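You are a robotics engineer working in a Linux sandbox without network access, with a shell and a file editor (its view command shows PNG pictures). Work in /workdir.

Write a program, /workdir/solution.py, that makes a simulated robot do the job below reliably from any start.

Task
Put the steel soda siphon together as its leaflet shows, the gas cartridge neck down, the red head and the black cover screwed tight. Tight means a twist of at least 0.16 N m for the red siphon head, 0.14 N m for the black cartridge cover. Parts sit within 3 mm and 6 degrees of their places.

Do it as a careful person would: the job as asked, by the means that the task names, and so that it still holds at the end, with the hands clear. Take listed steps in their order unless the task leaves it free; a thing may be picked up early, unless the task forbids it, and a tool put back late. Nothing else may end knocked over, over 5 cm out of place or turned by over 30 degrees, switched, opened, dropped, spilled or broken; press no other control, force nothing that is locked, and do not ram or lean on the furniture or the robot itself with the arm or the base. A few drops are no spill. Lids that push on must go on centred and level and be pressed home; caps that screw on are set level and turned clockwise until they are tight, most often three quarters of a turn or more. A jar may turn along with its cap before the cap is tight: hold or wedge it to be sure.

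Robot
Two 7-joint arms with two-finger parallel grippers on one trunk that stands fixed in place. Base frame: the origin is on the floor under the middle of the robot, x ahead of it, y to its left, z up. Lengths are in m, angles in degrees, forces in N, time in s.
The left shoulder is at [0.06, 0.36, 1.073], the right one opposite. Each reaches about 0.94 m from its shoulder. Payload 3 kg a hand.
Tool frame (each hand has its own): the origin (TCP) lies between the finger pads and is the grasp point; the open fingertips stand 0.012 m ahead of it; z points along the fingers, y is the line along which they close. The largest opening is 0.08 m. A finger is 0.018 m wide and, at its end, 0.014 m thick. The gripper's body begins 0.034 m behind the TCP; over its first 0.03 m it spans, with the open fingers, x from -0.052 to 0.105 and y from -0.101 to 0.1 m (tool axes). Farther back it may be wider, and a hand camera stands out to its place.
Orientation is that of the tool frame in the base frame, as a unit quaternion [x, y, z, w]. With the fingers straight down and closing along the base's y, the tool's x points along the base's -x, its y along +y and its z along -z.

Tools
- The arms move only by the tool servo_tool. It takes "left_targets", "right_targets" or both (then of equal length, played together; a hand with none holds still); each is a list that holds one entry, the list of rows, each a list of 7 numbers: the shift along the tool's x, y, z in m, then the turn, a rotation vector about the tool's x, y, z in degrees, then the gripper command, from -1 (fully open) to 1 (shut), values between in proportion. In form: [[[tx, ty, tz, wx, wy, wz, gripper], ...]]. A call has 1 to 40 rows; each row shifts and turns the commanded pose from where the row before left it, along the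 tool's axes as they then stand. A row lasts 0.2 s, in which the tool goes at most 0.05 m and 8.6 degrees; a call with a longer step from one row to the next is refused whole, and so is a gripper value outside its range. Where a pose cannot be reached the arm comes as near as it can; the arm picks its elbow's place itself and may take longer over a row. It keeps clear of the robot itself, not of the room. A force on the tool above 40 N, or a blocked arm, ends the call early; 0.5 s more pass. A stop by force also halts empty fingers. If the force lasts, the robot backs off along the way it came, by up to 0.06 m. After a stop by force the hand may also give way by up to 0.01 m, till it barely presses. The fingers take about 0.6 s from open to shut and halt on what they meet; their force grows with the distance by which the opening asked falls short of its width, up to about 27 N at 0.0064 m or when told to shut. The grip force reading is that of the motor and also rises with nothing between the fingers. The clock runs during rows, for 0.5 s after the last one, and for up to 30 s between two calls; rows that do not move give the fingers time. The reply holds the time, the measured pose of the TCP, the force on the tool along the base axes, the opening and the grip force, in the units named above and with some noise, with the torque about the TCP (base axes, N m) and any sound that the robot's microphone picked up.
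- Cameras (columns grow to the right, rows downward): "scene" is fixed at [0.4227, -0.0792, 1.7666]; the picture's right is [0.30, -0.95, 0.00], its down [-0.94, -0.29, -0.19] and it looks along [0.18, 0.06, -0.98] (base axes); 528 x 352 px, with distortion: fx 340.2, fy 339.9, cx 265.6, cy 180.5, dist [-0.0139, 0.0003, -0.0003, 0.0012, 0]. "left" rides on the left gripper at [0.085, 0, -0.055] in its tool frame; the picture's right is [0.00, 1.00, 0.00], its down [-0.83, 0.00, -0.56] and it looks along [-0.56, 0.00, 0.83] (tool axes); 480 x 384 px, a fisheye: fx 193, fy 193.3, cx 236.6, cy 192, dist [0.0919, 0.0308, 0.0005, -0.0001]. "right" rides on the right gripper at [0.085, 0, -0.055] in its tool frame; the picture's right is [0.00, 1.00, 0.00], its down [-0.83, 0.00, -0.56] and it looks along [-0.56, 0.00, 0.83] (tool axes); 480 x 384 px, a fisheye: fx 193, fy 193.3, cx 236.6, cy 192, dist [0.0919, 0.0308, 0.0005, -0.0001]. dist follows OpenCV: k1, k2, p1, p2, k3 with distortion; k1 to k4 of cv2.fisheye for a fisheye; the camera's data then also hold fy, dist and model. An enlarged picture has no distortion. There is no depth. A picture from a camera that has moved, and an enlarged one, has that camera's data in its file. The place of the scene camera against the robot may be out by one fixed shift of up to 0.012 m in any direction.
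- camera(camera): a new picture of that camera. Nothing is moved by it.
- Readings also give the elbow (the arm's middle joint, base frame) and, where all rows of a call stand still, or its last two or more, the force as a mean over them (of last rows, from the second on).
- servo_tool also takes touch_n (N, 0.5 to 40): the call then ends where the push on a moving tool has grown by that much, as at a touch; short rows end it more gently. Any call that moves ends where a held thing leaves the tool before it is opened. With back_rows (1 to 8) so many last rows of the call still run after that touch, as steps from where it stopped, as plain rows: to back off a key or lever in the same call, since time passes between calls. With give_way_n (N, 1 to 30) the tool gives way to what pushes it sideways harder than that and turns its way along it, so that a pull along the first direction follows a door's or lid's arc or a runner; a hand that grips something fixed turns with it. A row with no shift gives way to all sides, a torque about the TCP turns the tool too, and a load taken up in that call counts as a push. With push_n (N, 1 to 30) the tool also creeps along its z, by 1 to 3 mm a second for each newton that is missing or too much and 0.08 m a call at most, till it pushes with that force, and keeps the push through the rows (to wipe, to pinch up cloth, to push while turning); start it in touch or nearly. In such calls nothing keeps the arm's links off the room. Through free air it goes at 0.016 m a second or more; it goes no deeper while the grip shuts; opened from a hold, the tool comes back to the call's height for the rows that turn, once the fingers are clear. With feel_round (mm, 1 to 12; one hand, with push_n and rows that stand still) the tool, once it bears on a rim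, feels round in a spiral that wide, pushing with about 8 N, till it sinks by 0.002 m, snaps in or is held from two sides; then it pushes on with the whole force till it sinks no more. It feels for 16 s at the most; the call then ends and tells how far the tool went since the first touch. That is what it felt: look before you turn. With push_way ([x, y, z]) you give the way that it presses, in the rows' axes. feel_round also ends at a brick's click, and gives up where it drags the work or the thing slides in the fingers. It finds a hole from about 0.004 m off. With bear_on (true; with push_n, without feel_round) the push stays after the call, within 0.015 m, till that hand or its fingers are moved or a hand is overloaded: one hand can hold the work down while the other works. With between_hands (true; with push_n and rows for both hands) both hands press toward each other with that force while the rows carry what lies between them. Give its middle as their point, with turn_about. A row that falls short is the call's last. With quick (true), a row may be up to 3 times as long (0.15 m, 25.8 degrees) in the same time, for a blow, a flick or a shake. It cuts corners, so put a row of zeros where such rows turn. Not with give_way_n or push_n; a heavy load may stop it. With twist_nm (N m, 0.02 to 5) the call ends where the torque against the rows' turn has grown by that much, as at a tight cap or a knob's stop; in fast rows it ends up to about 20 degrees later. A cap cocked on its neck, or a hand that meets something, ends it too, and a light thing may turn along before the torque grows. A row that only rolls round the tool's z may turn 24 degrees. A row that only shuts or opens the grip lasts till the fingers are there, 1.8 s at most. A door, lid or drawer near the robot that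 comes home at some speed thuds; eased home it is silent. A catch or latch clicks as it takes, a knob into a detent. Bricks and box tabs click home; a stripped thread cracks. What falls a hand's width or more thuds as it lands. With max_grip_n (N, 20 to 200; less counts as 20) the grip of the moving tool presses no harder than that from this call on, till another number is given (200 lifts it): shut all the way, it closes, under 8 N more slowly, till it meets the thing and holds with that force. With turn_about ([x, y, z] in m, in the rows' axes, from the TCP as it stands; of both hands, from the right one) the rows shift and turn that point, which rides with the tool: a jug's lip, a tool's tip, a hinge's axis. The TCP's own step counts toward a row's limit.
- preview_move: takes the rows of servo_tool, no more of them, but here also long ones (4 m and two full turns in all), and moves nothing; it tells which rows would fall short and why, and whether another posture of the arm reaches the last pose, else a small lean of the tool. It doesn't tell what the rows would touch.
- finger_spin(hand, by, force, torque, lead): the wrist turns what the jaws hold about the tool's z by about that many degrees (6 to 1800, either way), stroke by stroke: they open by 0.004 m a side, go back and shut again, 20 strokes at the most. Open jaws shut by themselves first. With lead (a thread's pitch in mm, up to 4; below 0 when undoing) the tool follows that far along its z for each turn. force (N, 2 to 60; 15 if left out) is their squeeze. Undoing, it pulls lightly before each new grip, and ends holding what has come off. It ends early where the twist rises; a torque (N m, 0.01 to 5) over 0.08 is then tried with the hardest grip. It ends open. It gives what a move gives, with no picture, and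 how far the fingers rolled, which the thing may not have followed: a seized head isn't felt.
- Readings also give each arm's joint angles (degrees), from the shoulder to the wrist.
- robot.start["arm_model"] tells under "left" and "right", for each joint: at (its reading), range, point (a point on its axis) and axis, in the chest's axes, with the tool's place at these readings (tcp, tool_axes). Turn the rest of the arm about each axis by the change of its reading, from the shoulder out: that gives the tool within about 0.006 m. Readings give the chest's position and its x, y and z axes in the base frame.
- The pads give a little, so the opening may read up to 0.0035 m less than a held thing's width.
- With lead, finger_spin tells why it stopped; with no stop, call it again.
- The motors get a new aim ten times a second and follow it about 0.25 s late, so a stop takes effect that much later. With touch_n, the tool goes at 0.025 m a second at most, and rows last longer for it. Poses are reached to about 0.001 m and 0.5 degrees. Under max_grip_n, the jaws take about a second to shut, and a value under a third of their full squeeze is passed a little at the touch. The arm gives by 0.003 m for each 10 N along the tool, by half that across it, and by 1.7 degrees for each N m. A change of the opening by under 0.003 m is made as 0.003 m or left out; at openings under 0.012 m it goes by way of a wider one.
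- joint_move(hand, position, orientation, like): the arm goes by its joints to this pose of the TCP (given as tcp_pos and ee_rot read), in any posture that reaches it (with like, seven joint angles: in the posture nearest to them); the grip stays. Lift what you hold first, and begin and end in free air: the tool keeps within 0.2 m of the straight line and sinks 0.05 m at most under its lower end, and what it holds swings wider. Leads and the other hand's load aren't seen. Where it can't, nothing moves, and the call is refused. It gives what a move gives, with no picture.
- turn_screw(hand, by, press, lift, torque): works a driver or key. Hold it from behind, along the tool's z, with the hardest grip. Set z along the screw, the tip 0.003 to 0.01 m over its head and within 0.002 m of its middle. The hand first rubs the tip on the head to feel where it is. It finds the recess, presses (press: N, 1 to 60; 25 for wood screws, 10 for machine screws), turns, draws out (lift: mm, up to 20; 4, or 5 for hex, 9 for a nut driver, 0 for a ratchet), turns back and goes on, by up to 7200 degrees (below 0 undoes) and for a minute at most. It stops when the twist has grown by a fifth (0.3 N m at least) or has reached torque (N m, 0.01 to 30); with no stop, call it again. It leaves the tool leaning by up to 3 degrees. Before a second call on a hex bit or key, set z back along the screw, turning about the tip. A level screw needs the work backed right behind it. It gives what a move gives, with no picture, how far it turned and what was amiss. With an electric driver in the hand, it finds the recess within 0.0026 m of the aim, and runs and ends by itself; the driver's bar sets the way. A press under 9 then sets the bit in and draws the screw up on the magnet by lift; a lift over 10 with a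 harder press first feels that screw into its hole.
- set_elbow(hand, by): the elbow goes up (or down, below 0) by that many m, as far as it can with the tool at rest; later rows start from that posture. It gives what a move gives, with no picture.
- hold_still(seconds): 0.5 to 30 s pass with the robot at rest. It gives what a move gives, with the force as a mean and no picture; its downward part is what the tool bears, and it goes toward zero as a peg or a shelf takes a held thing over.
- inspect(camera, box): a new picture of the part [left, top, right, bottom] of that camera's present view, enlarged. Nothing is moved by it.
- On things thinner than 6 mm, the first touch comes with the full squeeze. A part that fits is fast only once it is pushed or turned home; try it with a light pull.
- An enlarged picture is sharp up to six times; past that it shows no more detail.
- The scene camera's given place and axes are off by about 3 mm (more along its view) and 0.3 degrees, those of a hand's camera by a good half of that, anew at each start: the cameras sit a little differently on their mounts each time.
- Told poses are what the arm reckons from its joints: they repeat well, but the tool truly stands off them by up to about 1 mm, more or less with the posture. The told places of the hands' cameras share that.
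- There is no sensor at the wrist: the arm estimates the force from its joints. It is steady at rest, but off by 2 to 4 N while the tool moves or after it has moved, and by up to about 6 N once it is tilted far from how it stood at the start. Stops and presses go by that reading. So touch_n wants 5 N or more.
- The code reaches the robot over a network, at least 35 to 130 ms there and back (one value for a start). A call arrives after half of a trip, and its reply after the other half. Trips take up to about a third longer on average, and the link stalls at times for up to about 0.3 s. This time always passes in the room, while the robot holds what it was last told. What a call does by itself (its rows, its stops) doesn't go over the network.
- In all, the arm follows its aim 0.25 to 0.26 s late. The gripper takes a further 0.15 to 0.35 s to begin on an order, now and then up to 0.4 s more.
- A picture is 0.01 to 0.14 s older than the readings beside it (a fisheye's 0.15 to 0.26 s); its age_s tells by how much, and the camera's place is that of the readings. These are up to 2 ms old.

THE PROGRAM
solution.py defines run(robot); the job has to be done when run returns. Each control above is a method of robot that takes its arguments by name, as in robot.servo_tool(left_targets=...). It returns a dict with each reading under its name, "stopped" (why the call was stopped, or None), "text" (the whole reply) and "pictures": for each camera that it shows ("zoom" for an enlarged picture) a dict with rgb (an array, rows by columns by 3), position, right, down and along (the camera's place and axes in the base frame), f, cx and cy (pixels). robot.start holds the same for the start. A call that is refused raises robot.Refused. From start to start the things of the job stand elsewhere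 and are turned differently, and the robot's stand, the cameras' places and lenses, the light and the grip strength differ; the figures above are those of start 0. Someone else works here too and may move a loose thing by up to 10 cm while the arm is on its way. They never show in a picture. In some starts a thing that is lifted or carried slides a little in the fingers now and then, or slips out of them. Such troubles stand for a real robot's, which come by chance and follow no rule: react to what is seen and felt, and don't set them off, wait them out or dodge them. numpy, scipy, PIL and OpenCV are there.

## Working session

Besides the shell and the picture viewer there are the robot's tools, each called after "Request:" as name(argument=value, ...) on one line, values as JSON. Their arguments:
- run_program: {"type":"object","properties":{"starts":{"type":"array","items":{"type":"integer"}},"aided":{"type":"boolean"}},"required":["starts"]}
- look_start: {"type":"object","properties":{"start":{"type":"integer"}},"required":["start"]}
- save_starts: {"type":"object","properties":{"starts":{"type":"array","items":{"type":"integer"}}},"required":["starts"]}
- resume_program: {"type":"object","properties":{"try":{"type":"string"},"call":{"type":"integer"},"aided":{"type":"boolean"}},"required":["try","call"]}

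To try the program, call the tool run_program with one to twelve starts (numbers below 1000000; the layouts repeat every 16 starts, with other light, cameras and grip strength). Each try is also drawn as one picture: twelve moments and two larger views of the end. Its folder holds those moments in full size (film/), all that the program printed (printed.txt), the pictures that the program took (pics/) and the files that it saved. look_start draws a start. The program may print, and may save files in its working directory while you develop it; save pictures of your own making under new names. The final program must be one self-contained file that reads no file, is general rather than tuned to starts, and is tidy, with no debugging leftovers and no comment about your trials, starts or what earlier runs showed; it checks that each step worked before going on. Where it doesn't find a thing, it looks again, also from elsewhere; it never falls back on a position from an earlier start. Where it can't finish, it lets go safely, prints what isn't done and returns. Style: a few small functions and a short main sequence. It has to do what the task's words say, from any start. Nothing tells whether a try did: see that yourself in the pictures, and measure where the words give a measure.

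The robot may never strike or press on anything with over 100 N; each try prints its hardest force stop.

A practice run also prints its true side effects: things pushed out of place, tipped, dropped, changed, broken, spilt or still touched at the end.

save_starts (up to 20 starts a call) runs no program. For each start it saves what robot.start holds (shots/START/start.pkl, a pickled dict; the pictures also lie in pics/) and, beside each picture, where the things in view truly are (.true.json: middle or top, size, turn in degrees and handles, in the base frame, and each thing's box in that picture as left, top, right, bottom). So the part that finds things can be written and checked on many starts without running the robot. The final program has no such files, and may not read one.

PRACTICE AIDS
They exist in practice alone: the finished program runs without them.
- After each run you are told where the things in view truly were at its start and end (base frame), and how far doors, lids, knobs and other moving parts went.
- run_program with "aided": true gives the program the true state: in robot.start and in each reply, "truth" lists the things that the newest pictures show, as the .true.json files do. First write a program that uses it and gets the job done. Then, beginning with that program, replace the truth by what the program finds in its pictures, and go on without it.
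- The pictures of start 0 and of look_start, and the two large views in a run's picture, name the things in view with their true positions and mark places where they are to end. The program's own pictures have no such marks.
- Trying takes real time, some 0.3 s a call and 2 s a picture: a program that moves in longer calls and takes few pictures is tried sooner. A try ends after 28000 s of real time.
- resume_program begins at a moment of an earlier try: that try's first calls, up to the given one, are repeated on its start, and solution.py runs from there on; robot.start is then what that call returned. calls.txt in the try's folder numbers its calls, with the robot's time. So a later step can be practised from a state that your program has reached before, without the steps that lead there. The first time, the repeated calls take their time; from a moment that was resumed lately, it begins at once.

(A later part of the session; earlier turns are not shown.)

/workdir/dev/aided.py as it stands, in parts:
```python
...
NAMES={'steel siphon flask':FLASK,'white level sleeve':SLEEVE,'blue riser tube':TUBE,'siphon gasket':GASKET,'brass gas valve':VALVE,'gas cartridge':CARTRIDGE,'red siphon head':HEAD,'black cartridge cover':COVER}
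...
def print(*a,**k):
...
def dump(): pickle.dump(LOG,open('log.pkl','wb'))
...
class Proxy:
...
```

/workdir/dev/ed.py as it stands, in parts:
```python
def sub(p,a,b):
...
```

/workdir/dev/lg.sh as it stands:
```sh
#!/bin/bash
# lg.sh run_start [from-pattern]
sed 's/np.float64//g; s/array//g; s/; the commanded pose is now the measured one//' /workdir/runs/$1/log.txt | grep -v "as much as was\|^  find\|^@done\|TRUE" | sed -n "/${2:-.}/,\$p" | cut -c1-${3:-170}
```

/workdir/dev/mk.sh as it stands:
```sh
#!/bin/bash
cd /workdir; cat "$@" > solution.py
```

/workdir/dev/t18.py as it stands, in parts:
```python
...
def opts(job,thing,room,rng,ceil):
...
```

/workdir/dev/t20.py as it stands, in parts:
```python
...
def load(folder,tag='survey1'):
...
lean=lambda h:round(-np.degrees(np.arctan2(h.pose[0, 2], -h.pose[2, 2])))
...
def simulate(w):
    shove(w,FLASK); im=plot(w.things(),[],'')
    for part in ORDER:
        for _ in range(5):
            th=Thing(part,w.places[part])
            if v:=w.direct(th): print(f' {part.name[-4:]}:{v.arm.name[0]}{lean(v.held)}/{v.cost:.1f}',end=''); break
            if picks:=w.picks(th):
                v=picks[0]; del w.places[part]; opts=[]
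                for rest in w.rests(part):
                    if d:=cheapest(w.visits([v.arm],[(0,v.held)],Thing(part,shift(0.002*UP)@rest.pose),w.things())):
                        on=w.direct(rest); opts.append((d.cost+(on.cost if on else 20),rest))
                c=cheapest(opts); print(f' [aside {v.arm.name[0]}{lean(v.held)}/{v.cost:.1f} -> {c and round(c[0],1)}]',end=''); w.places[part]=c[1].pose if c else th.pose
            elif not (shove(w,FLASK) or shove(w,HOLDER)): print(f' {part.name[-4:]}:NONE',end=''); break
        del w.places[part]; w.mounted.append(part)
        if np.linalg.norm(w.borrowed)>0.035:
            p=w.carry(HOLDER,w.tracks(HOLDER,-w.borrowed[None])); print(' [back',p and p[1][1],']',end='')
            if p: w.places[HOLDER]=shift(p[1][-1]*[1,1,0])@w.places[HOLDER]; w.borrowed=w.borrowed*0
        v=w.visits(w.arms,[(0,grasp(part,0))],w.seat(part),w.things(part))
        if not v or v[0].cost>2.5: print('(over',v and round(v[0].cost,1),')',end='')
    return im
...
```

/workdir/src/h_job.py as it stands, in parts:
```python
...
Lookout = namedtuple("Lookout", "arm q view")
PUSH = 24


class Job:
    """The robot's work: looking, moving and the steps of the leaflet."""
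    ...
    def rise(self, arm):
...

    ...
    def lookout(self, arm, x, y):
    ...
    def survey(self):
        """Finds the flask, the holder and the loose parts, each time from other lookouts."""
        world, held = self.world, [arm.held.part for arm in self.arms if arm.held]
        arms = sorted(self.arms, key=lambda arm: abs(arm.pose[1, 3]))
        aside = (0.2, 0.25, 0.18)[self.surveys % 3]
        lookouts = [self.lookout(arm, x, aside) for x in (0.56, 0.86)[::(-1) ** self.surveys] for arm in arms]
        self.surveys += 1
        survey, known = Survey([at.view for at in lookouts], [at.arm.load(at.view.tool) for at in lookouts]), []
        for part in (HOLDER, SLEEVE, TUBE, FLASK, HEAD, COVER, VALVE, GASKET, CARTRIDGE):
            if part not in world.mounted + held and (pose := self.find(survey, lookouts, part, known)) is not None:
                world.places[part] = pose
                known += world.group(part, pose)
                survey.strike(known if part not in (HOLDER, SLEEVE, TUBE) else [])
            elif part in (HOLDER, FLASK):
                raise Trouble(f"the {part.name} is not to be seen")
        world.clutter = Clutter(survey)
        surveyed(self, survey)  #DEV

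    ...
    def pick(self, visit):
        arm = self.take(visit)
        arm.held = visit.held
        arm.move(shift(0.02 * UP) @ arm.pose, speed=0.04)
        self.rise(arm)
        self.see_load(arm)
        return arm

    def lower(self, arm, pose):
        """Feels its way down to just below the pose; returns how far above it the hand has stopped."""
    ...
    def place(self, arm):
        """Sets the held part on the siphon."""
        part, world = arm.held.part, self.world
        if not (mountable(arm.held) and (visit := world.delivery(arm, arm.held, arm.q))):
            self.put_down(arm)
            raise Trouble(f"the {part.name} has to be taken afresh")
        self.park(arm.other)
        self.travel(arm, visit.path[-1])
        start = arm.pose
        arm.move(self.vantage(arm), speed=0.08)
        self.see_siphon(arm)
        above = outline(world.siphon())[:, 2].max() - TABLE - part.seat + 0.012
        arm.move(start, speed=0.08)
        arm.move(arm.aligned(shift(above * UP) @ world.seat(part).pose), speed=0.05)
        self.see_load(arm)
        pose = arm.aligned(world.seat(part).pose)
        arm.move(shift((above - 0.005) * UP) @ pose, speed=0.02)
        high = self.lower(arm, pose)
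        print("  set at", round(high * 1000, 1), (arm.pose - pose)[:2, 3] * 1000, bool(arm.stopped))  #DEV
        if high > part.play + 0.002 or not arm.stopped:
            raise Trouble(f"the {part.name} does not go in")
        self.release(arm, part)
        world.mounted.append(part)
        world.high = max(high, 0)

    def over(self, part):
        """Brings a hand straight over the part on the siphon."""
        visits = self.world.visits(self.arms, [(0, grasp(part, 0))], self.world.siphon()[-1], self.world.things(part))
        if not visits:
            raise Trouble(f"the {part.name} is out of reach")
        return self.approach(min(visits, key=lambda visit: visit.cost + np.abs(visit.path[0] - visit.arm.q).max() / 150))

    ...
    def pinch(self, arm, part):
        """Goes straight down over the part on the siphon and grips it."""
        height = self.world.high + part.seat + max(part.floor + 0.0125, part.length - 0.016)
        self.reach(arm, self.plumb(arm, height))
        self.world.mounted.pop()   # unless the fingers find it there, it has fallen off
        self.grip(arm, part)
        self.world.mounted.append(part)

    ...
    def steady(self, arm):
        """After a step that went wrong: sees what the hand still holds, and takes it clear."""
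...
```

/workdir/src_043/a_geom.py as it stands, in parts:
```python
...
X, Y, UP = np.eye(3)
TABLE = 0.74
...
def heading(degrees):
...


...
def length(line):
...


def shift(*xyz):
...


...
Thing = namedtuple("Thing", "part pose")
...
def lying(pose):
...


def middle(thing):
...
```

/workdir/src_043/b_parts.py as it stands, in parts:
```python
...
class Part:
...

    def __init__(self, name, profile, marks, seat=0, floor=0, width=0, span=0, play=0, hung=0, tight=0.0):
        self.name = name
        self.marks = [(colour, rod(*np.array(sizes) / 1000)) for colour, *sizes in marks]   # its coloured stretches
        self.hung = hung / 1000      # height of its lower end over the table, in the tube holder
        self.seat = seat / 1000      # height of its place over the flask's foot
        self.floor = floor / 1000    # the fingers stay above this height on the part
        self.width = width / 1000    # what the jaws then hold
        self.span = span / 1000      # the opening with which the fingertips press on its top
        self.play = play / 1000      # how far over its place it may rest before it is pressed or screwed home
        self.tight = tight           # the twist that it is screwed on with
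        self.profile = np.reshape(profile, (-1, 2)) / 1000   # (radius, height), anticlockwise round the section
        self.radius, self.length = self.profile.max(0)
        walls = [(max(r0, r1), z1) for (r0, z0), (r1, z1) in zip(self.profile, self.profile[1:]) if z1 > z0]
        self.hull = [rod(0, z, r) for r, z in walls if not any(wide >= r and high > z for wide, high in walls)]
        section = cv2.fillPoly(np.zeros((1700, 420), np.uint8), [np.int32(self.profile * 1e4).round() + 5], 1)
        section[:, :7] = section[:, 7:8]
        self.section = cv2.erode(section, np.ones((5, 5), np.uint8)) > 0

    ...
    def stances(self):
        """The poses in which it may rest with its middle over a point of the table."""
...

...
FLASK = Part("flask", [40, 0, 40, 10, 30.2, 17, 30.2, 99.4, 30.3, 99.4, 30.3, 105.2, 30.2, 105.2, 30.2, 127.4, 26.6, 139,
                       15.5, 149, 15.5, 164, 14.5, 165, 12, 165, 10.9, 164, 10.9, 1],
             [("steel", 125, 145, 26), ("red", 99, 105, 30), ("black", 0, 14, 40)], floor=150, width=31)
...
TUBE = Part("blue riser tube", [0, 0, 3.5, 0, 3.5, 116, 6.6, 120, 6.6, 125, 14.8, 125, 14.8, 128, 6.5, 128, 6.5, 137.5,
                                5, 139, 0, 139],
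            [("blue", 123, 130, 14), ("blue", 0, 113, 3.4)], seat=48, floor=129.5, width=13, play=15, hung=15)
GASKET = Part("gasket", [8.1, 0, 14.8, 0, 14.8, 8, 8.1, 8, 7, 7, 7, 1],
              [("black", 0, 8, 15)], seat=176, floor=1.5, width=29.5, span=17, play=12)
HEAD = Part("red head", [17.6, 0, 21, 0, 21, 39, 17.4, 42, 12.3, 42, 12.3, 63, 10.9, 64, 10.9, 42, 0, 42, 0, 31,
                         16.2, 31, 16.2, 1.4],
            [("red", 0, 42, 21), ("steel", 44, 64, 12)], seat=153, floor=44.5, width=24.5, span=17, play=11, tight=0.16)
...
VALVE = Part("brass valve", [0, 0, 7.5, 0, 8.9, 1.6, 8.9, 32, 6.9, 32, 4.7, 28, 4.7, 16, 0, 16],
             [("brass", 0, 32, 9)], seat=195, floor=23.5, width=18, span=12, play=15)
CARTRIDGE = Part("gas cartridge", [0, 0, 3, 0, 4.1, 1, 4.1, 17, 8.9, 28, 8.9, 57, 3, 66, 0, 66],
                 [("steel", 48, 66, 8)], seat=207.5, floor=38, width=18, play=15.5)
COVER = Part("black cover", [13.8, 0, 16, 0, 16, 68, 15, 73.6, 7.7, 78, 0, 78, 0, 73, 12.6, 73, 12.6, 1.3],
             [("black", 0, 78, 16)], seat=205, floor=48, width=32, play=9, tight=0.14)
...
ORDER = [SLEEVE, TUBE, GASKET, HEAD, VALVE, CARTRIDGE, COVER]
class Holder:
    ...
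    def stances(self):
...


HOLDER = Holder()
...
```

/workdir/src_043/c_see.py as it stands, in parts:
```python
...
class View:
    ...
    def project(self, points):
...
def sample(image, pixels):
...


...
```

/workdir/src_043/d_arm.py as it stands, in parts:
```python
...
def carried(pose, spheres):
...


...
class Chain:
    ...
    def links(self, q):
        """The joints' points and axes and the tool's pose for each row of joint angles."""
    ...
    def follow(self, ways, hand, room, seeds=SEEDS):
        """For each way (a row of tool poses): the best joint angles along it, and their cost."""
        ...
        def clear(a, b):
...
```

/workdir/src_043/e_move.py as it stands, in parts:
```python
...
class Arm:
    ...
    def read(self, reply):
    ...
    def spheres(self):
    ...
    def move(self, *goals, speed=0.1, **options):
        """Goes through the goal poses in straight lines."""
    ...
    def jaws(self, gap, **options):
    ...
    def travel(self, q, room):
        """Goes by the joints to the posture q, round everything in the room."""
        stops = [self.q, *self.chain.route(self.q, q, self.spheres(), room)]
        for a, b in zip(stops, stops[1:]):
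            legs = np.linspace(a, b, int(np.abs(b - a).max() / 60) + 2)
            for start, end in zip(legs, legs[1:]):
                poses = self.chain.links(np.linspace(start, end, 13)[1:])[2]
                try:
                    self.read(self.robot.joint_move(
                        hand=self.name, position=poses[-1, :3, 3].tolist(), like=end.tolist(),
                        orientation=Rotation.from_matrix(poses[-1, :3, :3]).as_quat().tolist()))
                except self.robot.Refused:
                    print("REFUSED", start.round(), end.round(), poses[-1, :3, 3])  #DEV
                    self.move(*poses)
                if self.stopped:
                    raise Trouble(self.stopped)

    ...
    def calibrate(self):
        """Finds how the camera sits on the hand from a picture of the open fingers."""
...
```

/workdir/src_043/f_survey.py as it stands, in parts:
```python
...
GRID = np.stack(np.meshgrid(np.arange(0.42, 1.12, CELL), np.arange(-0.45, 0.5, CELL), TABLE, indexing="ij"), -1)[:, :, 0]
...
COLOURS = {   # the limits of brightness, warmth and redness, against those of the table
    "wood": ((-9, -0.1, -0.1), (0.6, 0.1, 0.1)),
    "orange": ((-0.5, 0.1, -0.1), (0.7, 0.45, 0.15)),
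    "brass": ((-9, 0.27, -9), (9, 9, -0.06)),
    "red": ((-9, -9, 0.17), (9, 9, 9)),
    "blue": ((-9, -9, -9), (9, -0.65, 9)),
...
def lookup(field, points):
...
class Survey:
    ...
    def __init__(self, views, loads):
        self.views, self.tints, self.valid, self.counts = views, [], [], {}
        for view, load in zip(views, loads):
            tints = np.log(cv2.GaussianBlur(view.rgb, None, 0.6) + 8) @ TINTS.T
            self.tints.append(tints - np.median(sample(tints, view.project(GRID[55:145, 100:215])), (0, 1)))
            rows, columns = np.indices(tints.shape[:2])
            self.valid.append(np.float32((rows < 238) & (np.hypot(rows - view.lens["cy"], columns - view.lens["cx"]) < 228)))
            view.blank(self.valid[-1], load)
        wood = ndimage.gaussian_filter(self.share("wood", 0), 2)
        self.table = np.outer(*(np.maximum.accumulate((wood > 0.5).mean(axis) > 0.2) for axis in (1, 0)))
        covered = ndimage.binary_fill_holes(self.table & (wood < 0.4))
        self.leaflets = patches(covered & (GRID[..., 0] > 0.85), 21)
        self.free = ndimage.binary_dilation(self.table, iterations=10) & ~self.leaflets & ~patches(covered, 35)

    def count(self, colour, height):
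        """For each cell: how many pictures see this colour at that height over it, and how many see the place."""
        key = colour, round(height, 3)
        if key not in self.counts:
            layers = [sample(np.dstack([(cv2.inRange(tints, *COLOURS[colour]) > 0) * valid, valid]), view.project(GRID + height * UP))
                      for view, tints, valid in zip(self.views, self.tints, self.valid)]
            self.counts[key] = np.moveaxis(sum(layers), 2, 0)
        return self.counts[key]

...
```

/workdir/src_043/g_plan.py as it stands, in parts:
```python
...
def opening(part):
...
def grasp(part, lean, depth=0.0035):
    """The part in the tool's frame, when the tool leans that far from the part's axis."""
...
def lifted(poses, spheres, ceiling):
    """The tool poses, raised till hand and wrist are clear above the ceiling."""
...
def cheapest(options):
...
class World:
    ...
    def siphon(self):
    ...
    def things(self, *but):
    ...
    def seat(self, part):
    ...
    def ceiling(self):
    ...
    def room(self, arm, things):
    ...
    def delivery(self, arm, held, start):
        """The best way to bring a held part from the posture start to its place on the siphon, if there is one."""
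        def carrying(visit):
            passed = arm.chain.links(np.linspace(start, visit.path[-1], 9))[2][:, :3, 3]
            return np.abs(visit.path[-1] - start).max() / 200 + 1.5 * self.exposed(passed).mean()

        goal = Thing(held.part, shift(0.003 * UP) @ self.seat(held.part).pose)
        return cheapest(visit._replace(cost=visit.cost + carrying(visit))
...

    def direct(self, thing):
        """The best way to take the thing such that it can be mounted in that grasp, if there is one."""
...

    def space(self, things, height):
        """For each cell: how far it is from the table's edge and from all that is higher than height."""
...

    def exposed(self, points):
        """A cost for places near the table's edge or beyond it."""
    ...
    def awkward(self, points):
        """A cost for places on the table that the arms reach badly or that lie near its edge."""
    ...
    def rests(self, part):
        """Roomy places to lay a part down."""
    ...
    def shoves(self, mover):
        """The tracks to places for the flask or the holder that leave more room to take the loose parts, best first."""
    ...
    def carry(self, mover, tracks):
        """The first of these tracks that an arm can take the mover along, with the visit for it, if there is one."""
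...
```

View /workdir/dev/a.png

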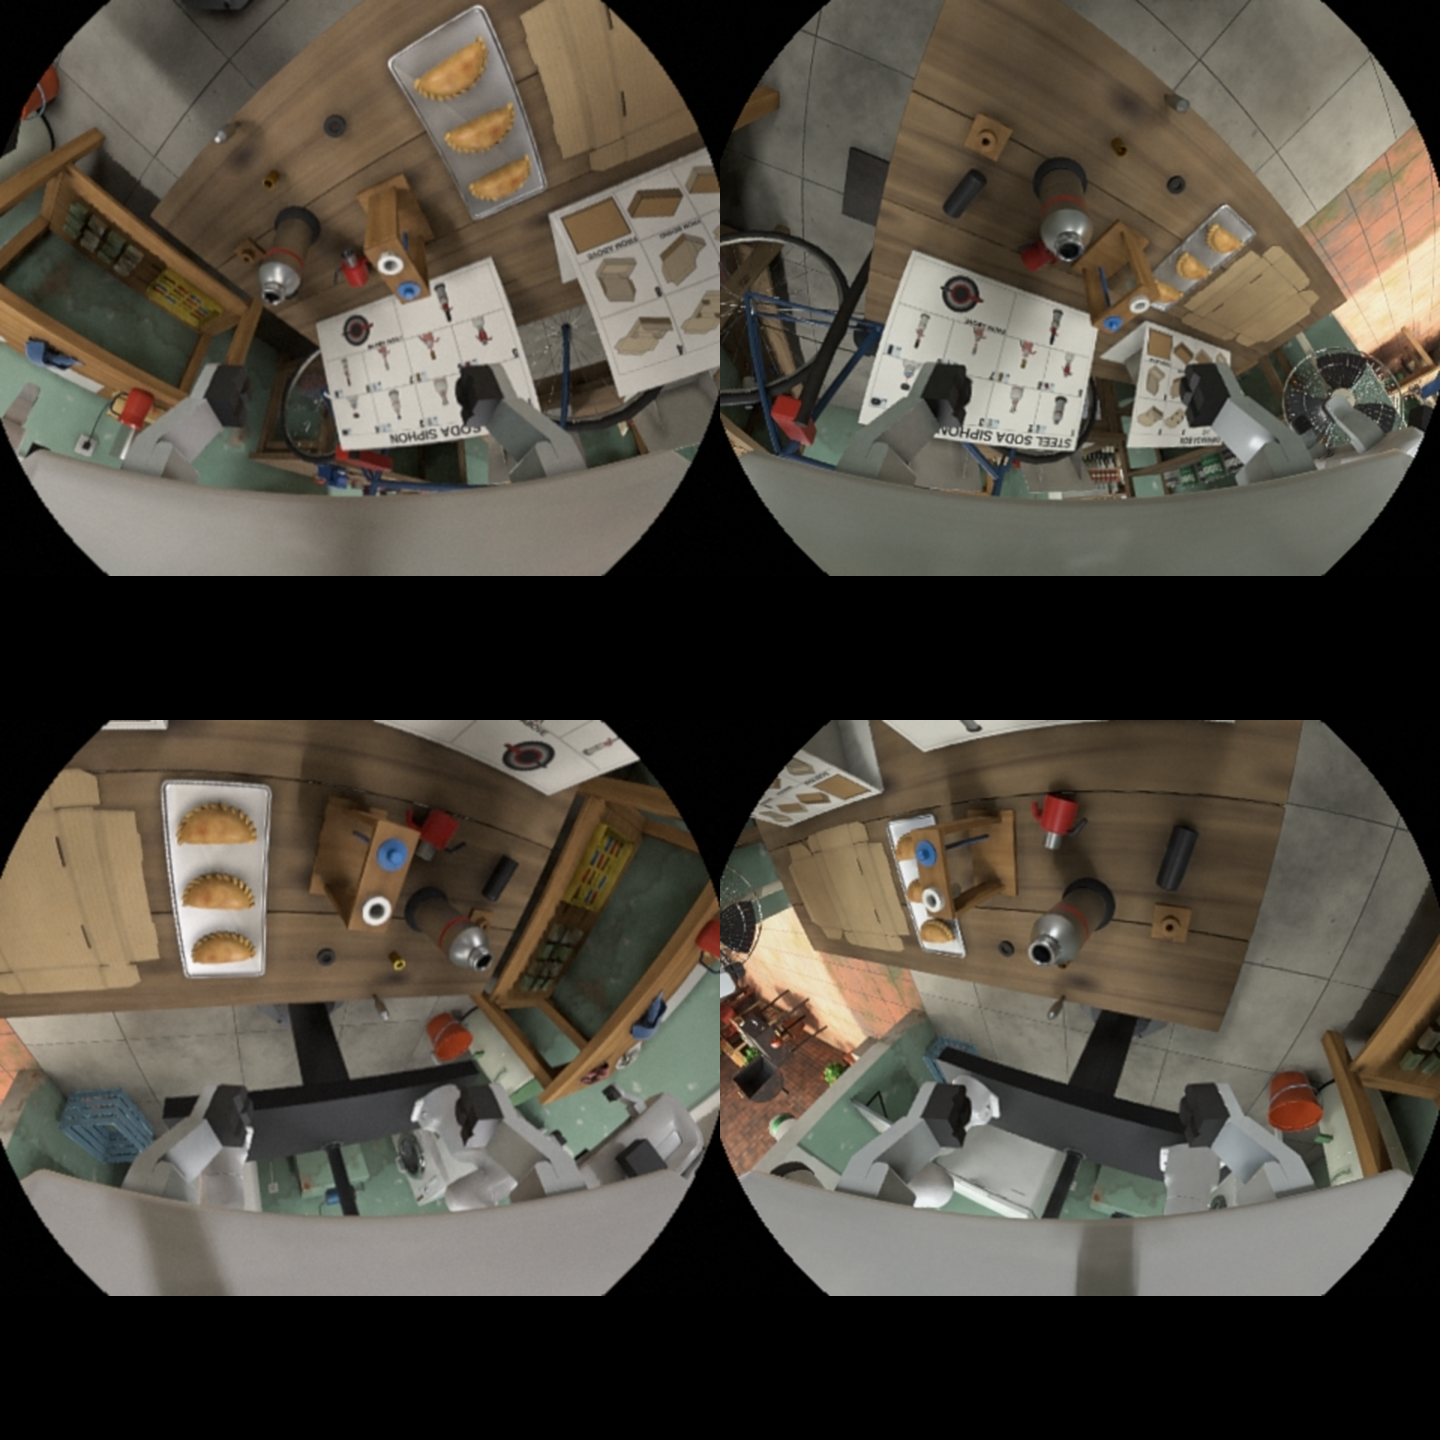

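```bash
cd /workdir; python3 - <<'P'
import sys; sys.path.insert(0,'dev')
from ed import sub
sub('src/h_job.py','''        if high > part.play + 0.002 or not arm.stopped:
''','''        if not -0.003 < high < part.play + 0.002:
''')
sub('src/f_survey.py','''        self.free = ndimage''','''        rim = GRID[tuple(cv2.findContours(np.uint8(self.table), cv2.RETR_EXTERNAL, cv2.CHAIN_APPROX_NONE)[0][0][:, 0, ::-1].T)]
        self.backed = [cv2.fillPoly(0 * valid, [np.int32(view.project(rim))], 1) for view, valid in zip(views, self.valid)]
        self.free = ndimage''')
sub('src/f_survey.py','''            layers = [sample(np.dstack([(cv2.inRange(tints, *COLOURS[colour]) > 0) * valid, valid]), view.project(GRID + height * UP))
                      for view, tints, valid in zip(self.views, self.tints, self.valid)]
''','''            masks = np.multiply(self.valid, self.backed) if colour == "steel" else self.valid   # the floor is grey, too
            layers = [sample(np.dstack([(cv2.inRange(tints, *COLOURS[colour]) > 0) * mask, mask]), view.project(GRID + height * UP))
                      for view, tints, mask in zip(self.views, self.tints, masks)]
''')
sub('src/h_job.py','''        aside = (0.2, 0.25, 0.18)[self.surveys % 3]
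        lookouts = [self.lookout(arm, x, aside) for x in (0.56, 0.86)[::(-1) ** self.surveys] for arm in arms]
''','''        *ahead, aside = LOOKOUTS[self.surveys % len(LOOKOUTS)]
        lookouts = [self.lookout(arm, max(x, 0.6) if arm.held else x, aside) for x in ahead for arm in arms]
''')
sub('src/h_job.py','PUSH = 24\n','''LOOKOUTS = (0.45, 0.86, 0.2), (0.82, 0.48, 0.25), (0.42, 0.7, 0.18), (0.86, 0.56, 0.3)   # ahead, ahead, aside
PUSH = 24
''')
# deeper hold of the valve
sub('src/b_parts.py','hung=0, tight=0.0):','hung=0, drop=0, tight=0.0):')
sub('src/b_parts.py','''        self.floor = floor / 1000    # the fingers stay above this height on the part
''','''        self.floor = floor / 1000    # the fingers stay above this height on the part
        self.drop = drop / 1000      # held so, it has to be let go this far over its place
''')
sub('src/b_parts.py','floor=23.5, width=18, span=12, play=15)','floor=14, drop=9.5, width=18, span=12, play=15)')
sub('src/g_plan.py','shift(0.003 * UP) @ self.seat(held.part).pose)','shift((0.003 + held.part.drop) * UP) @ self.seat(held.part).pose)')
sub('src/h_job.py','''        visits = self.world.visits(self.arms, [(0, grasp(part, 0))], self.world.siphon()[-1], self.world.things(part))
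''','''        top = Thing(part, shift(part.drop * UP) @ self.world.siphon()[-1].pose)
        visits = self.world.visits(self.arms, [(0, grasp(part, 0))], top, self.world.things(part))
''')
sub('src/h_job.py','max(part.floor + 0.0125,','max(part.floor + part.drop + 0.0125,')
sub('src/h_job.py','''        high = self.lower(arm, pose)
''','''        high = self.lower(arm, shift(part.drop * UP) @ pose)
''')
sub('src/h_job.py','''        if not -0.003 < high < part.play + 0.002:
''','''        if not -0.003 - part.drop < high < part.play - part.drop + 0.002:
''')
sub('dev/t20.py',"w.seat(part),w.things(part))","Thing(part,shift(part.drop*UP)@w.seat(part).pose),w.things(part))")
P
grep -n "def lower" -A9 src/h_job.py
cat > dev/m6.py <<'P'
def run(robot):
    job=Job(Proxy(robot)); w=job.world; rng=np.random.default_rng(1)
    try:
        for a in job.arms: a.calibrate()
        job.survey()
        for rnd in range(3):
            for part in (VALVE,CARTRIDGE,COVER,HEAD,GASKET):
                try:
                    if part not in w.places: continue
                    picks=w.picks(Thing(part,w.places[part]))
                    if not picks: print('NOPICK',part.name,middle(Thing(part,w.places[part]))); continue
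                    arm=job.pick(picks[0])
                    sp=w.space(w.things(),0); cost=-np.minimum(sp,0.07)-0.3*np.minimum(w.clutter.inland,0.2)+0.01*w.awkward(GRID); spot=GRID.reshape(-1,3)[cost.argmin()]
                    now=middle(arm.load(arm.pose)[0]); arm.move(shift(*(spot-now)[:2],0)@arm.pose,speed=0.08)
                    th=arm.load(arm.pose)[0]; arm.jaws(opening(part)); arm.held=None; job.robot.hold_still(seconds=3)
                    job.robot.T.clear(); job.robot.camera(camera='scene'); t=[v for n,v in job.robot.T.items() if NAMES.get(n) is part]
                    print('DROP',part.name,'axis z',round(th.pose[2,2],2),'from',middle(th),'to',t and (np.array(t[0]['centre']),t[0]['tilt'],'dist',round(float(np.linalg.norm((t[0]['centre']-middle(th))[:2])),3)))
                    job.survey()
                except Trouble as e:
                    print('Trouble',e)
                    for a in job.arms: job.steady(a); a.jaws(0.08); a.held=None
                    job.survey()
        print('FINISHED')
    except Trouble as e: print('GAVE UP',e)
    finally: dump()
P
dev/mk.sh src/[a-h]_*.py dev/aided.py dev/m6.py
```

```text
185:    def lower(self, arm, pose):
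186-        """Feels its way down to just below the pose; returns how far above it the hand has stopped."""
187-        start = arm.pose[2, 3] - pose[2, 3]
188-        for height in np.linspace(start, -0.004, int(start / 0.06) + 2)[1:]:
189-            arm.move(shift(height * UP) @ pose, speed=0.02, touch_n=7)
190-            if arm.stopped:
191-                break
192-        return arm.pose[2, 3] - pose[2, 3]
193-
194-    def release(self, arm, part):
```

Request:
run_program(starts=[61,62,64], aided=true)

```text
start 61: the program ran to its end; ended at 1106 s after 946 calls; force stops 0; side effects: ss valve was dropped, not set down; picture: runs/045_start61/film.png
truly, at the start (base frame, m): steel siphon flask middle [0.716, -0.044, 0.822], turned 89.0 degrees; white level sleeve middle [0.762, 0.111, 0.864], turned -95.0 degrees; blue riser tube middle [0.818, 0.106, 0.824], turned -95.0 degrees; siphon gasket middle [0.62, 0.113, 0.744], turned 41.0 degrees; brass gas valve middle [0.623, -0.009, 0.756], turned -142.0 degrees; gas cartridge middle [0.532, 0.006, 0.773], turned 73.0 degrees; red siphon head middle [0.832, -0.005, 0.76], turned -108.0 degrees; black cartridge cover middle [0.792, -0.161, 0.756], turned 168.0 degrees; empanada middle [0.647, 0.275, 0.759], turned -86.0 degrees; empanada middle [0.73, 0.275, 0.759], turned -93.0 degrees; baking tray middle [0.725, 0.275, 0.745], turned -90.0 degrees; tube holder middle [0.79, 0.109, 0.81], turned -95.0 degrees; empanada box left front ear middle [0.596, 0.442, 0.741], turned to -0.0 degrees (shut 90.0, open 0.0); empanada middle [0.813, 0.275, 0.759], turned -88.0 degrees; empanada box inner wall middle [0.725, 0.393, 0.741], turned to 0.0 degrees (shut 90.0, open 0.0); empanada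 box wall top middle [0.725, 0.418, 0.741], turned to -0.0 degrees (shut 90.0, open 0.0)
truly, at the end (base frame, m): steel siphon flask middle [0.716, -0.044, 0.822], turned 89.0 degrees; white level sleeve middle [0.762, 0.111, 0.864], turned -95.0 degrees; blue riser tube middle [0.818, 0.106, 0.824], turned -95.0 degrees; siphon gasket middle [0.652, 0.123, 0.744], turned 42.0 degrees; brass gas valve middle [0.632, 0.036, 0.749], turned -65.0 degrees; gas cartridge middle [0.621, -0.096, 0.773], turned 72.0 degrees; red siphon head middle [0.832, -0.005, 0.76], turned -108.0 degrees; black cartridge cover middle [0.72, 0.026, 0.756], turned 82.0 degrees; empanada middle [0.647, 0.275, 0.759], turned -86.0 degrees; cartridge holder middle [0.705, -0.165, 0.753], turned -90.0 degrees; empanada middle [0.73, 0.275, 0.759], turned -93.0 degrees; tube holder middle [0.79, 0.109, 0.81], turned -95.0 degrees; baking tray middle [0.725, 0.275, 0.745], turned -90.0 degrees
truly, parts that move: empanada box left front ear turns from 90 (shut) to 0 (open) degrees: -0 at the start, -0 to -0 on the way, -0 at the end; empanada box inner wall turns from 90 (shut) to 0 (open) degrees: 0 at the start, 0 to 0 on the way, 0 at the end; empanada box wall top turns from 90 (shut) to 0 (open) degrees: -0 at the start, -0 to -0 on the way, -0 at the end; empanada box front wall turns from 90 (shut) to 0 (open) degrees: -0 at the start, -0 to -0 on the way, -0 at the end; empanada box left side turns from 90 (shut) to 0 (open) degrees: 0 at the start, 0 to 0 on the way, 0 at the end; empanada box right front ear turns from 90 (shut) to 0 (open) degrees: -0 at the start, -0 to -0 on the way, -0 at the end
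FINISHED

start 62: the program ran to its end; ended at 1094 s after 933 calls; force stops 0; side effects: ss gasket on the floor; ss valve was dropped, not set down; ss head was dropped, not set down; picture: runs/045_start62/film.png
truly, at the start (base frame, m): steel siphon flask middle [0.682, -0.035, 0.822], turned -97.0 degrees; white level sleeve middle [0.692, 0.083, 0.864], turned -80.0 degrees; blue riser tube middle [0.748, 0.093, 0.824], turned -80.0 degrees; siphon gasket middle [0.568, -0.15, 0.744], turned -159.0 degrees; brass gas valve middle [0.725, -0.212, 0.756], turned 66.0 degrees; gas cartridge middle [0.67, 0.179, 0.773], turned 8.0 degrees; red siphon head middle [0.524, 0.1, 0.76], turned -17.0 degrees; black cartridge cover middle [0.761, -0.135, 0.756], turned -132.0 degrees; cartridge holder middle [0.655, -0.165, 0.753], turned -90.0 degrees; empanada middle [0.597, 0.275, 0.759], turned -86.0 degrees; empanada middle [0.68, 0.275, 0.759], turned -93.0 degrees; baking tray middle [0.675, 0.275, 0.745], turned -90.0 degrees; empanada box left front ear middle [0.546, 0.442, 0.741], turned to -0.0 degrees (shut 90.0, open 0.0); tube holder middle [0.72, 0.088, 0.81], turned -80.0 degrees; empanada box inner wall middle [0.675, 0.393, 0.741], turned to 0.0 degrees (shut 90.0, open 0.0)
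truly, at the end (base frame, m): steel siphon flask middle [0.682, -0.035, 0.822], turned -97.0 degrees; white level sleeve middle [0.696, 0.077, 0.864], turned -79.0 degrees; blue riser tube middle [0.75, 0.09, 0.824], turned -77.0 degrees; brass gas valve middle [0.669, 0.162, 0.756], turned 67.0 degrees; gas cartridge middle [0.743, 0.148, 0.749], turned 130.0 degrees; red siphon head middle [0.595, -0.188, 0.762], turned -22.0 degrees; black cartridge cover middle [0.621, 0.067, 0.756], turned 147.0 degrees; cartridge holder middle [0.667, -0.163, 0.753], turned -73.0 degrees; soda siphon leaflet middle [0.941, 0.026, 0.873], turned -90.0 degrees; tube holder middle [0.723, 0.083, 0.81], turned -77.0 degrees; empanada middle [0.597, 0.275, 0.759], turned -86.0 degrees; empanada middle [0.68, 0.275, 0.759], turned -93.0 degrees; baking tray middle [0.675, 0.275, 0.745], turned -90.0 degrees
truly, parts that move: empanada box left front ear turns from 90 (shut) to 0 (open) degrees: -0 at the start, -0 to -0 on the way, -0 at the end; empanada box inner wall turns from 90 (shut) to 0 (open) degrees: 0 at the start, 0 to 0 on the way, 0 at the end; empanada box left side turns from 90 (shut) to 0 (open) degrees: 0 at the start, 0 to 0 on the way, 0 at the end; empanada box wall top turns from 90 (shut) to 0 (open) degrees: -0 at the start, -0 to -0 on the way, -0 at the end; empanada box front wall turns from 90 (shut) to 0 (open) degrees: -0 at the start, -0 to -0 on the way, -0 at the end; empanada box right front ear turns from 90 (shut) to 0 (open) degrees: -0 at the start, -0 to -0 on the way, -0 at the end
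Trouble the fingers did not close on the red head
FINISHED

start 64: the program ran to its end; ended at 1168 s after 1056 calls; force stops 0; side effects: ss valve was dropped, not set down; ss head was dropped, not set down; picture: runs/045_start64/film.png
truly, at the start (base frame, m): steel siphon flask middle [0.619, -0.069, 0.822], turned 106.0 degrees; white level sleeve middle [0.736, 0.046, 0.864], turned -88.0 degrees; blue riser tube middle [0.792, 0.048, 0.824], turned -88.0 degrees; siphon gasket middle [0.758, -0.229, 0.744], turned 133.0 degrees; brass gas valve middle [0.541, -0.176, 0.756], turned 177.0 degrees; gas cartridge middle [0.618, 0.142, 0.773], turned -106.0 degrees; red siphon head middle [0.788, -0.126, 0.76], turned 85.0 degrees; black cartridge cover middle [0.538, -0.056, 0.756], turned -92.0 degrees; empanada middle [0.597, 0.275, 0.759], turned -86.0 degrees; cartridge holder middle [0.655, -0.165, 0.753], turned -90.0 degrees; empanada middle [0.68, 0.275, 0.759], turned -93.0 degrees; tube holder middle [0.764, 0.047, 0.81], turned -88.0 degrees; baking tray middle [0.675, 0.275, 0.745], turned -90.0 degrees; empanada middle [0.763, 0.275, 0.759], turned -88.0 degrees
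truly, at the end (base frame, m): steel siphon flask middle [0.619, -0.069, 0.822], turned 106.0 degrees; white level sleeve middle [0.738, 0.046, 0.864], turned -90.0 degrees; blue riser tube middle [0.794, 0.048, 0.824], turned -90.0 degrees; siphon gasket middle [0.729, -0.069, 0.744], turned 132.0 degrees; brass gas valve middle [0.724, 0.15, 0.749], turned 29.0 degrees; gas cartridge middle [0.645, 0.236, 0.755], turned -175.0 degrees; red siphon head middle [0.65, 0.126, 0.76], turned -14.0 degrees; black cartridge cover middle [0.512, 0.161, 0.756], turned 171.0 degrees; tube holder middle [0.767, 0.047, 0.81], turned -89.0 degrees; cartridge holder middle [0.655, -0.165, 0.753], turned -90.0 degrees; empanada middle [0.597, 0.275, 0.759], turned -86.0 degrees; empanada middle [0.68, 0.275, 0.759], turned -93.0 degrees; soda siphon leaflet middle [0.987, 0.048, 0.873], turned -84.0 degrees; baking tray middle [0.675, 0.275, 0.745], turned -90.0 degrees; empanada middle [0.763, 0.275, 0.759], turned -88.0 degrees; empanada box inner wall middle [0.675, 0.393, 0.741], turned to 0.0 degrees (shut 90.0, open 0.0)
truly, parts that move: empanada box inner wall turns from 90 (shut) to 0 (open) degrees: 0 at the start, 0 to 0 on the way, 0 at the end; empanada box left front ear turns from 90 (shut) to 0 (open) degrees: -0 at the start, -0 to -0 on the way, -0 at the end; empanada box wall top turns from 90 (shut) to 0 (open) degrees: -0 at the start, -0 to -0 on the way, -0 at the end; empanada box front wall turns from 90 (shut) to 0 (open) degrees: -0 at the start, -0 to -0 on the way, -0 at the end; empanada box left side turns from 90 (shut) to 0 (open) degrees: 0 at the start, 0 to 0 on the way, 0 at the end; empanada box right front ear turns from 90 (shut) to 0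 (open) degrees: -0 at the start, -0 to -0 on the way, -0 at the end
FINISHED
```

```bash
cd /workdir; for s in 61 62 64; do echo "== $s"; dev/lg.sh 045_start$s . 170 | grep  "DROP\|NOPICK\|Trouble\|SURVEY" | grep -v SURVEY; done; grep -h "find gas" runs/045_start61/log.txt | head -3
```

```text
== 61
DROP brass valve axis z 1.0 from [0.66 0.05 0.96] to (([0.66, 0.05, 0.76]), 0, 'dist', 0.0)
DROP gas cartridge axis z 1.0 from [ 0.62 -0.1   0.98] to (([ 0.62, -0.1 ,  0.77]), 0, 'dist', 0.0)
DROP black cover axis z 0.0 from [ 0.61 -0.01  0.95] to (([ 0.63, -0.  ,  0.76]), 89, 'dist', 0.02)
NOPICK red head [ 0.83 -0.01  0.76]
DROP gasket axis z 1.0 from [0.65 0.13 0.95] to (([0.65, 0.12, 0.74]), 0, 'dist', 0.001)
DROP brass valve axis z 1.0 from [0.67 0.06 0.96] to (([0.67, 0.06, 0.76]), 0, 'dist', 0.0)
DROP gas cartridge axis z 1.0 from [ 0.62 -0.1   0.97] to (([ 0.62, -0.1 ,  0.77]), 0, 'dist', 0.001)
DROP black cover axis z 0.01 from [ 0.61 -0.18  0.95] to (([ 0.63, -0.18,  0.76]), 89, 'dist', 0.018)
NOPICK red head [ 0.83 -0.01  0.76]
DROP gasket axis z 1.0 from [0.65 0.14 0.95] to (([0.65, 0.14, 0.74]), 0, 'dist', 0.001)
DROP brass valve axis z 1.0 from [0.65 0.05 0.96] to (([0.63, 0.04, 0.75]), 90, 'dist', 0.025)
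DROP gas cartridge axis z 1.0 from [ 0.62 -0.1   0.97] to (([ 0.62, -0.1 ,  0.77]), 0, 'dist', 0.001)
DROP black cover axis z 0.0 from [0.71 0.03 0.95] to (([0.72, 0.03, 0.76]), 89, 'dist', 0.008)
NOPICK red head [ 0.83 -0.01  0.76]
DROP gasket axis z 1.0 from [0.65 0.12 0.95] to (([0.65, 0.12, 0.74]), 0, 'dist', 0.001)
== 62
DROP brass valve axis z 1.0 from [0.58 0.   0.96] to (([0.57, 0.  , 0.76]), 0, 'dist', 0.0)
DROP gas cartridge axis z 1.0 from [0.67 0.16 0.98] to (([0.68, 0.16, 0.77]), 0, 'dist', 0.001)
DROP black cover axis z 0.01 from [ 0.76 -0.12  0.95] to (([ 0.76, -0.1 ,  0.76]), 89, 'dist', 0.017)
DROP red head axis z -0.0 from [0.58 0.13 0.98] to (([0.56, 0.14, 0.76]), 90, 'dist', 0.018)
DROP gasket axis z 1.0 from [ 0.58 -0.09  0.95] to (([-0.1 , -0.92,  0.01]), 90, 'dist', 1.08)
DROP brass valve axis z 1.0 from [0.67 0.16 0.96] to (([0.67, 0.16, 0.76]), 0, 'dist', 0.001)
NOPICK gas cartridge [0.74 0.15 0.75]
DROP black cover axis z -0.02 from [0.59 0.03 0.95] to (([0.62, 0.07, 0.76]), 89, 'dist', 0.048)
DROP red head axis z 0.0 from [ 0.58 -0.09  0.99] to (([ 0.6 , -0.19,  0.76]), 90, 'dist', 0.098)
DROP brass valve axis z 1.0 from [0.67 0.16 0.96] to (([0.67, 0.16, 0.76]), 0, 'dist', 0.001)
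NOPICK gas cartridge [0.74 0.15 0.75]
NOPICK black cover [0.62 0.07 0.76]
Trouble the fingers did not close on the red head
== 64
DROP brass valve axis z 1.0 from [0.69 0.15 0.96] to (([0.71, 0.14, 0.75]), 90, 'dist', 0.027)
DROP gas cartridge axis z 1.0 from [0.63 0.1  0.97] to (([0.63, 0.1 , 0.77]), 0, 'dist', 0.001)
DROP black cover axis z -0.0 from [0.62 0.02 0.95] to (([0.61, 0.08, 0.76]), 89, 'dist', 0.056)
DROP red head axis z -0.0 from [ 0.73 -0.07  0.99] to (([ 0.86, -0.08,  0.76]), 90, 'dist', 0.127)
DROP gasket axis z 1.0 from [ 0.73 -0.07  0.95] to (([ 0.73, -0.07,  0.74]), 0, 'dist', 0.0)
NOPICK brass valve [0.71 0.14 0.75]
DROP gas cartridge axis z -0.0 from [0.65 0.16 0.95] to (([0.65, 0.24, 0.76]), 78, 'dist', 0.074)
DROP black cover axis z 0.01 from [0.63 0.11 0.95] to (([0.63, 0.12, 0.76]), 89, 'dist', 0.009)
DROP red head axis z -0.01 from [0.64 0.02 0.99] to (([ 0.49, -0.01,  0.76]), 90, 'dist', 0.156)
DROP gasket axis z 1.0 from [ 0.73 -0.07  0.95] to (([ 0.73, -0.07,  0.74]), 0, 'dist', 0.001)
NOPICK brass valve [0.71 0.14 0.75]
DROP black cover axis z 0.01 from [0.63 0.11 0.95] to (([0.63, 0.12, 0.76]), 89, 'dist', 0.016)
DROP red head axis z 0.0 from [0.64 0.02 0.99] to (([0.65, 0.13, 0.76]), 90, 'dist', 0.105)
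DROP gasket axis z 1.0 from [ 0.73 -0.07  0.95] to (([ 0.73, -0.07,  0.74]), 0, 'dist', 0.0)
  find gasket 0.47 0.86
  find gas cartridge 0.55 0.81
  find gasket 0.56 0.85
```

```bash
cd /workdir
cat > dev/m7.py <<'P'
def run(robot):
    job=Job(Proxy(robot)); arm=job.arms[0]
    arm.move(shift(-0.05,0,0.12)@arm.pose)
    q=arm.q.copy(); sign=1
    for j in (0,6):
      for d in (3,6,10,20,40):
        end=arm.q.copy(); end[j]+=d*sign; sign=-sign; p=arm.chain.links(end[None])[2][0]; t=arm.reply['time']; p0=arm.pose
        arm.read(robot.joint_move(hand='left',position=p[:3,3].tolist(),like=end.tolist(),orientation=Rotation.from_matrix(p[:3,:3]).as_quat().tolist()))
        builtins.print(j,d,round(arm.reply['time']-t,2),round(np.linalg.norm((arm.pose-p0)[:3,3]),3),np.abs(arm.q-end).max().round(1),end=' | ')
P
dev/mk.sh src/[a-h]_*.py dev/aided.py dev/m7.py
```

```text
(no output)
```

Request:
run_program(starts=[64], aided=true)

```text
start 64: the program ran to its end; ended at 14 s after 11 calls; force stops 0; side effects: none; picture: runs/046_start64/film.png
truly, at the start (base frame, m): steel siphon flask middle [0.619, -0.069, 0.822], turned 106.0 degrees; white level sleeve middle [0.736, 0.046, 0.864], turned -88.0 degrees; blue riser tube middle [0.792, 0.048, 0.824], turned -88.0 degrees; siphon gasket middle [0.758, -0.229, 0.744], turned 133.0 degrees; brass gas valve middle [0.541, -0.176, 0.756], turned 177.0 degrees; gas cartridge middle [0.618, 0.142, 0.773], turned -106.0 degrees; red siphon head middle [0.788, -0.126, 0.76], turned 85.0 degrees; black cartridge cover middle [0.538, -0.056, 0.756], turned -92.0 degrees; empanada middle [0.597, 0.275, 0.759], turned -86.0 degrees; cartridge holder middle [0.655, -0.165, 0.753], turned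 -90.0 degrees; empanada middle [0.68, 0.275, 0.759], turned -93.0 degrees; tube holder middle [0.764, 0.047, 0.81], turned -88.0 degrees; baking tray middle [0.675, 0.275, 0.745], turned -90.0 degrees; empanada middle [0.763, 0.275, 0.759], turned -88.0 degrees
truly, at the end (base frame, m): steel siphon flask middle [0.619, -0.069, 0.822], turned 106.0 degrees; white level sleeve middle [0.736, 0.046, 0.864], turned -88.0 degrees; blue riser tube middle [0.792, 0.048, 0.824], turned -88.0 degrees; siphon gasket middle [0.758, -0.229, 0.744], turned 133.0 degrees; brass gas valve middle [0.541, -0.176, 0.756], turned 177.0 degrees; gas cartridge middle [0.618, 0.142, 0.773], turned -106.0 degrees; red siphon head middle [0.788, -0.126, 0.76], turned 85.0 degrees; black cartridge cover middle [0.538, -0.056, 0.756], turned -92.0 degrees; cartridge holder middle [0.655, -0.165, 0.753], turned -90.0 degrees
0 3 0.8 0.024 1.7 | 0 6 1.1 0.049 0.1 | 0 10 1.1 0.081 0.4 | 0 20 1.3 0.161 0.4 | 0 40 1.9 0.317 0.2 | 6 3 0.8 0.001 0.3 | 6 6 0.9 0.001 0.9 | 6 10 1.0 0.0 1.1 | 6 20 1.3 0.0 2.9 | 6 40 1.7 0.001 0.6 |
```

```bash
cd /workdir; python3 - <<'P'
import sys; sys.path.insert(0,'dev')
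from ed import sub
sub('src/e_move.py','''        """Goes by the joints to the posture q, round everything in the room."""
''','''        """Goes by the joints to the posture q, round everything in the room; with a load, in short slow legs."""
''')
sub('src/e_move.py','''            legs = np.linspace(a, b, int(np.abs(b - a).max() / 60) + 2)
''','''            far = length(self.chain.links(np.linspace(a, b, 20))[2][:, :3, 3]) if self.held else 0
            legs = np.linspace(a, b, int(max(np.abs(b - a).max() / 60, far / 0.04)) + 2)
''')
sub('src/g_plan.py','''    def space(self, things, height):''','''    def getaway(self, arm):
        """Where to lift a load to: above all things, and away from the table's edge if the way there is clear."""
        high = lifted(arm.pose, arm.spheres(), self.ceiling())
        steps = np.array([0 * X] + [far * heading(yaw) for far in (0.04, 0.08, 0.12) for yaw in range(0, 360, 30)])
        ways = np.array([np.linspace(arm.pose, shift(step) @ high, 9) for step in steps])
        costs = arm.chain.follow(ways, arm.spheres(), self.room(arm, self.things())[1:], arm.q[None])[1]
        costs += 8 * self.exposed(middle(arm.load(high)[0]) + steps) + 5 * np.linalg.norm(steps, axis=1)
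        print("  getaway", steps[costs.argmin()], round(costs[0], 1), round(costs.min(), 1))  #DEV
        return ways[costs.argmin(), -1]

    def space(self, things, height):''')
sub('src/h_job.py','''        arm.move(shift(0.02 * UP) @ arm.pose, speed=0.04)
        self.rise(arm)
''','''        arm.move(shift(0.02 * UP) @ arm.pose, speed=0.04)
        arm.move(self.world.getaway(arm), speed=0.07)
''')
P
cat > dev/t31.py <<'P'
# Monte-Carlo: parts that fell or were moved; can the planner fetch them?
from t20 import *
import copy
def fetch(w,part,log):
    for _ in range(5):
        th=Thing(part,w.places[part])
        if v:=w.direct(th): log.append(f'{v.arm.name[0]}{lean(v.held)}/{v.cost:.1f}'); return True
        if picks:=w.picks(th):
            v=picks[0]; del w.places[part]; opts=[]
            for rest in w.rests(part):
                if d:=cheapest(w.visits([v.arm],[(0,v.held)],Thing(part,shift(0.002*UP)@rest.pose),w.things())):
                    on=w.direct(rest); opts.append((d.cost+(on.cost if on else 20),rest))
            c=cheapest(opts); log.append(f'aside{lean(v.held)}/{v.cost:.1f}>{c and round(float(c[0]),1)}')
            if not c: return False
            w.places[part]=c[1].pose
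        else:
            for m in (FLASK,HOLDER):
                with contextlib.redirect_stdout(io.StringIO()): p=w.carry(m,w.shoves(m))
                if p:
                    st=p[1][-1]*[1,1,0]; w.places[m]=shift(st)@w.places[m]; log.append(f'{m.name[:5]}{np.round(st[:2]*100)}')
                    if m is HOLDER: w.borrowed=w.borrowed+st
                    break
            else: return False
    return False
def case(a,k):
    rng=np.random.default_rng(int(a)*1000+k)
    f=sorted(glob.glob(f'/workdir/runs/04[34]_start{a}/survey1.pkl'))[-1][:-12]; i=int(rng.integers(0,7)); part=ORDER[i]
    try: job,s=load(f,'done '+ORDER[i-1].name if i else 'survey1')
    except KeyError: return None
    w=job.world
    if part not in w.places: return None
    src=middle(Thing(part,w.places.pop(part))); fl=w.places[FLASK][:3,3]; sp=w.space(w.things(),0)
    st=[p for p in part.stances() if lying(p)] or [np.eye(4)]
    for _ in range(500):
        c=src+(fl-src)*rng.choice([0,0,0.5,1])+rng.normal(size=3)*0.04; c[2]=TABLE; pose=shift(c)@st[rng.integers(len(st))]
        b=carried(pose,part.spheres()); r=np.minimum(b[:,3],0.021)*(0.25 if part is TUBE else 1)
        if (lookup(sp,b[:,:3])-r).min()>0.001: break
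    else: return None
    w.places[part]=pose; return w,part
if __name__=='__main__':
    for a in sys.argv[2:]:
        for k in range(int(sys.argv[1])):
            if not (c:=case(a,k)): continue
            w,part=c; log=[]; pos=middle(Thing(part,w.places[part])); t=time.time(); ok=fetch(w,part,log)
            print(a,k,part.name[-6:],'OK' if ok else 'FAIL',pos[:2],*log,f'{time.time()-t:.0f}s',flush=True)
P
cd dev; (OMP_NUM_THREADS=1 timeout 560 python3 t31.py 12 49 52 57 55 50 58 > /tmp/p1.txt 2>&1 &) ; OMP_NUM_THREADS=1 timeout 560 python3 t31.py 12 59 60 62 63 67 69 70 > /tmp/p2.txt 2>&1; sleep 5; cat /tmp/p1.txt /tmp/p2.txt | grep -c OK; cat /tmp/p1.txt /tmp/p2.txt | grep -v OK
```

```text
122
49 2 sleeve FAIL [0.8  0.06] 7s
49 6 r tube FAIL [0.8  0.09] flask[-8. -8.] 15s
52 3  valve FAIL [0.88 0.03] flask[-4.  2.] 12s
52 6  valve FAIL [ 0.85 -0.07] flask[-4.  2.] 11s
52 7  valve FAIL [0.87 0.08] flask[-4.  2.] 11s
57 2 tridge FAIL [ 0.89 -0.18] tube [-4.  0.] 9s
57 3 d head FAIL [0.62 0.07] 11s
57 7 r tube FAIL [0.56 0.17] tube [-4.  2.] 23s
50 4 r tube FAIL [0.82 0.1 ] 5s
59 1 gasket FAIL [ 0.79 -0.05] 6s
62 8 sleeve FAIL [ 0.76 -0.02] flask[-10.   0.] 16s
67 5  valve FAIL [0.82 0.01] 4s
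67 9 tridge FAIL [0.76 0.  ] aside90/4.7>None 1s
69 4 r tube FAIL [0.76 0.1 ] 6s
```

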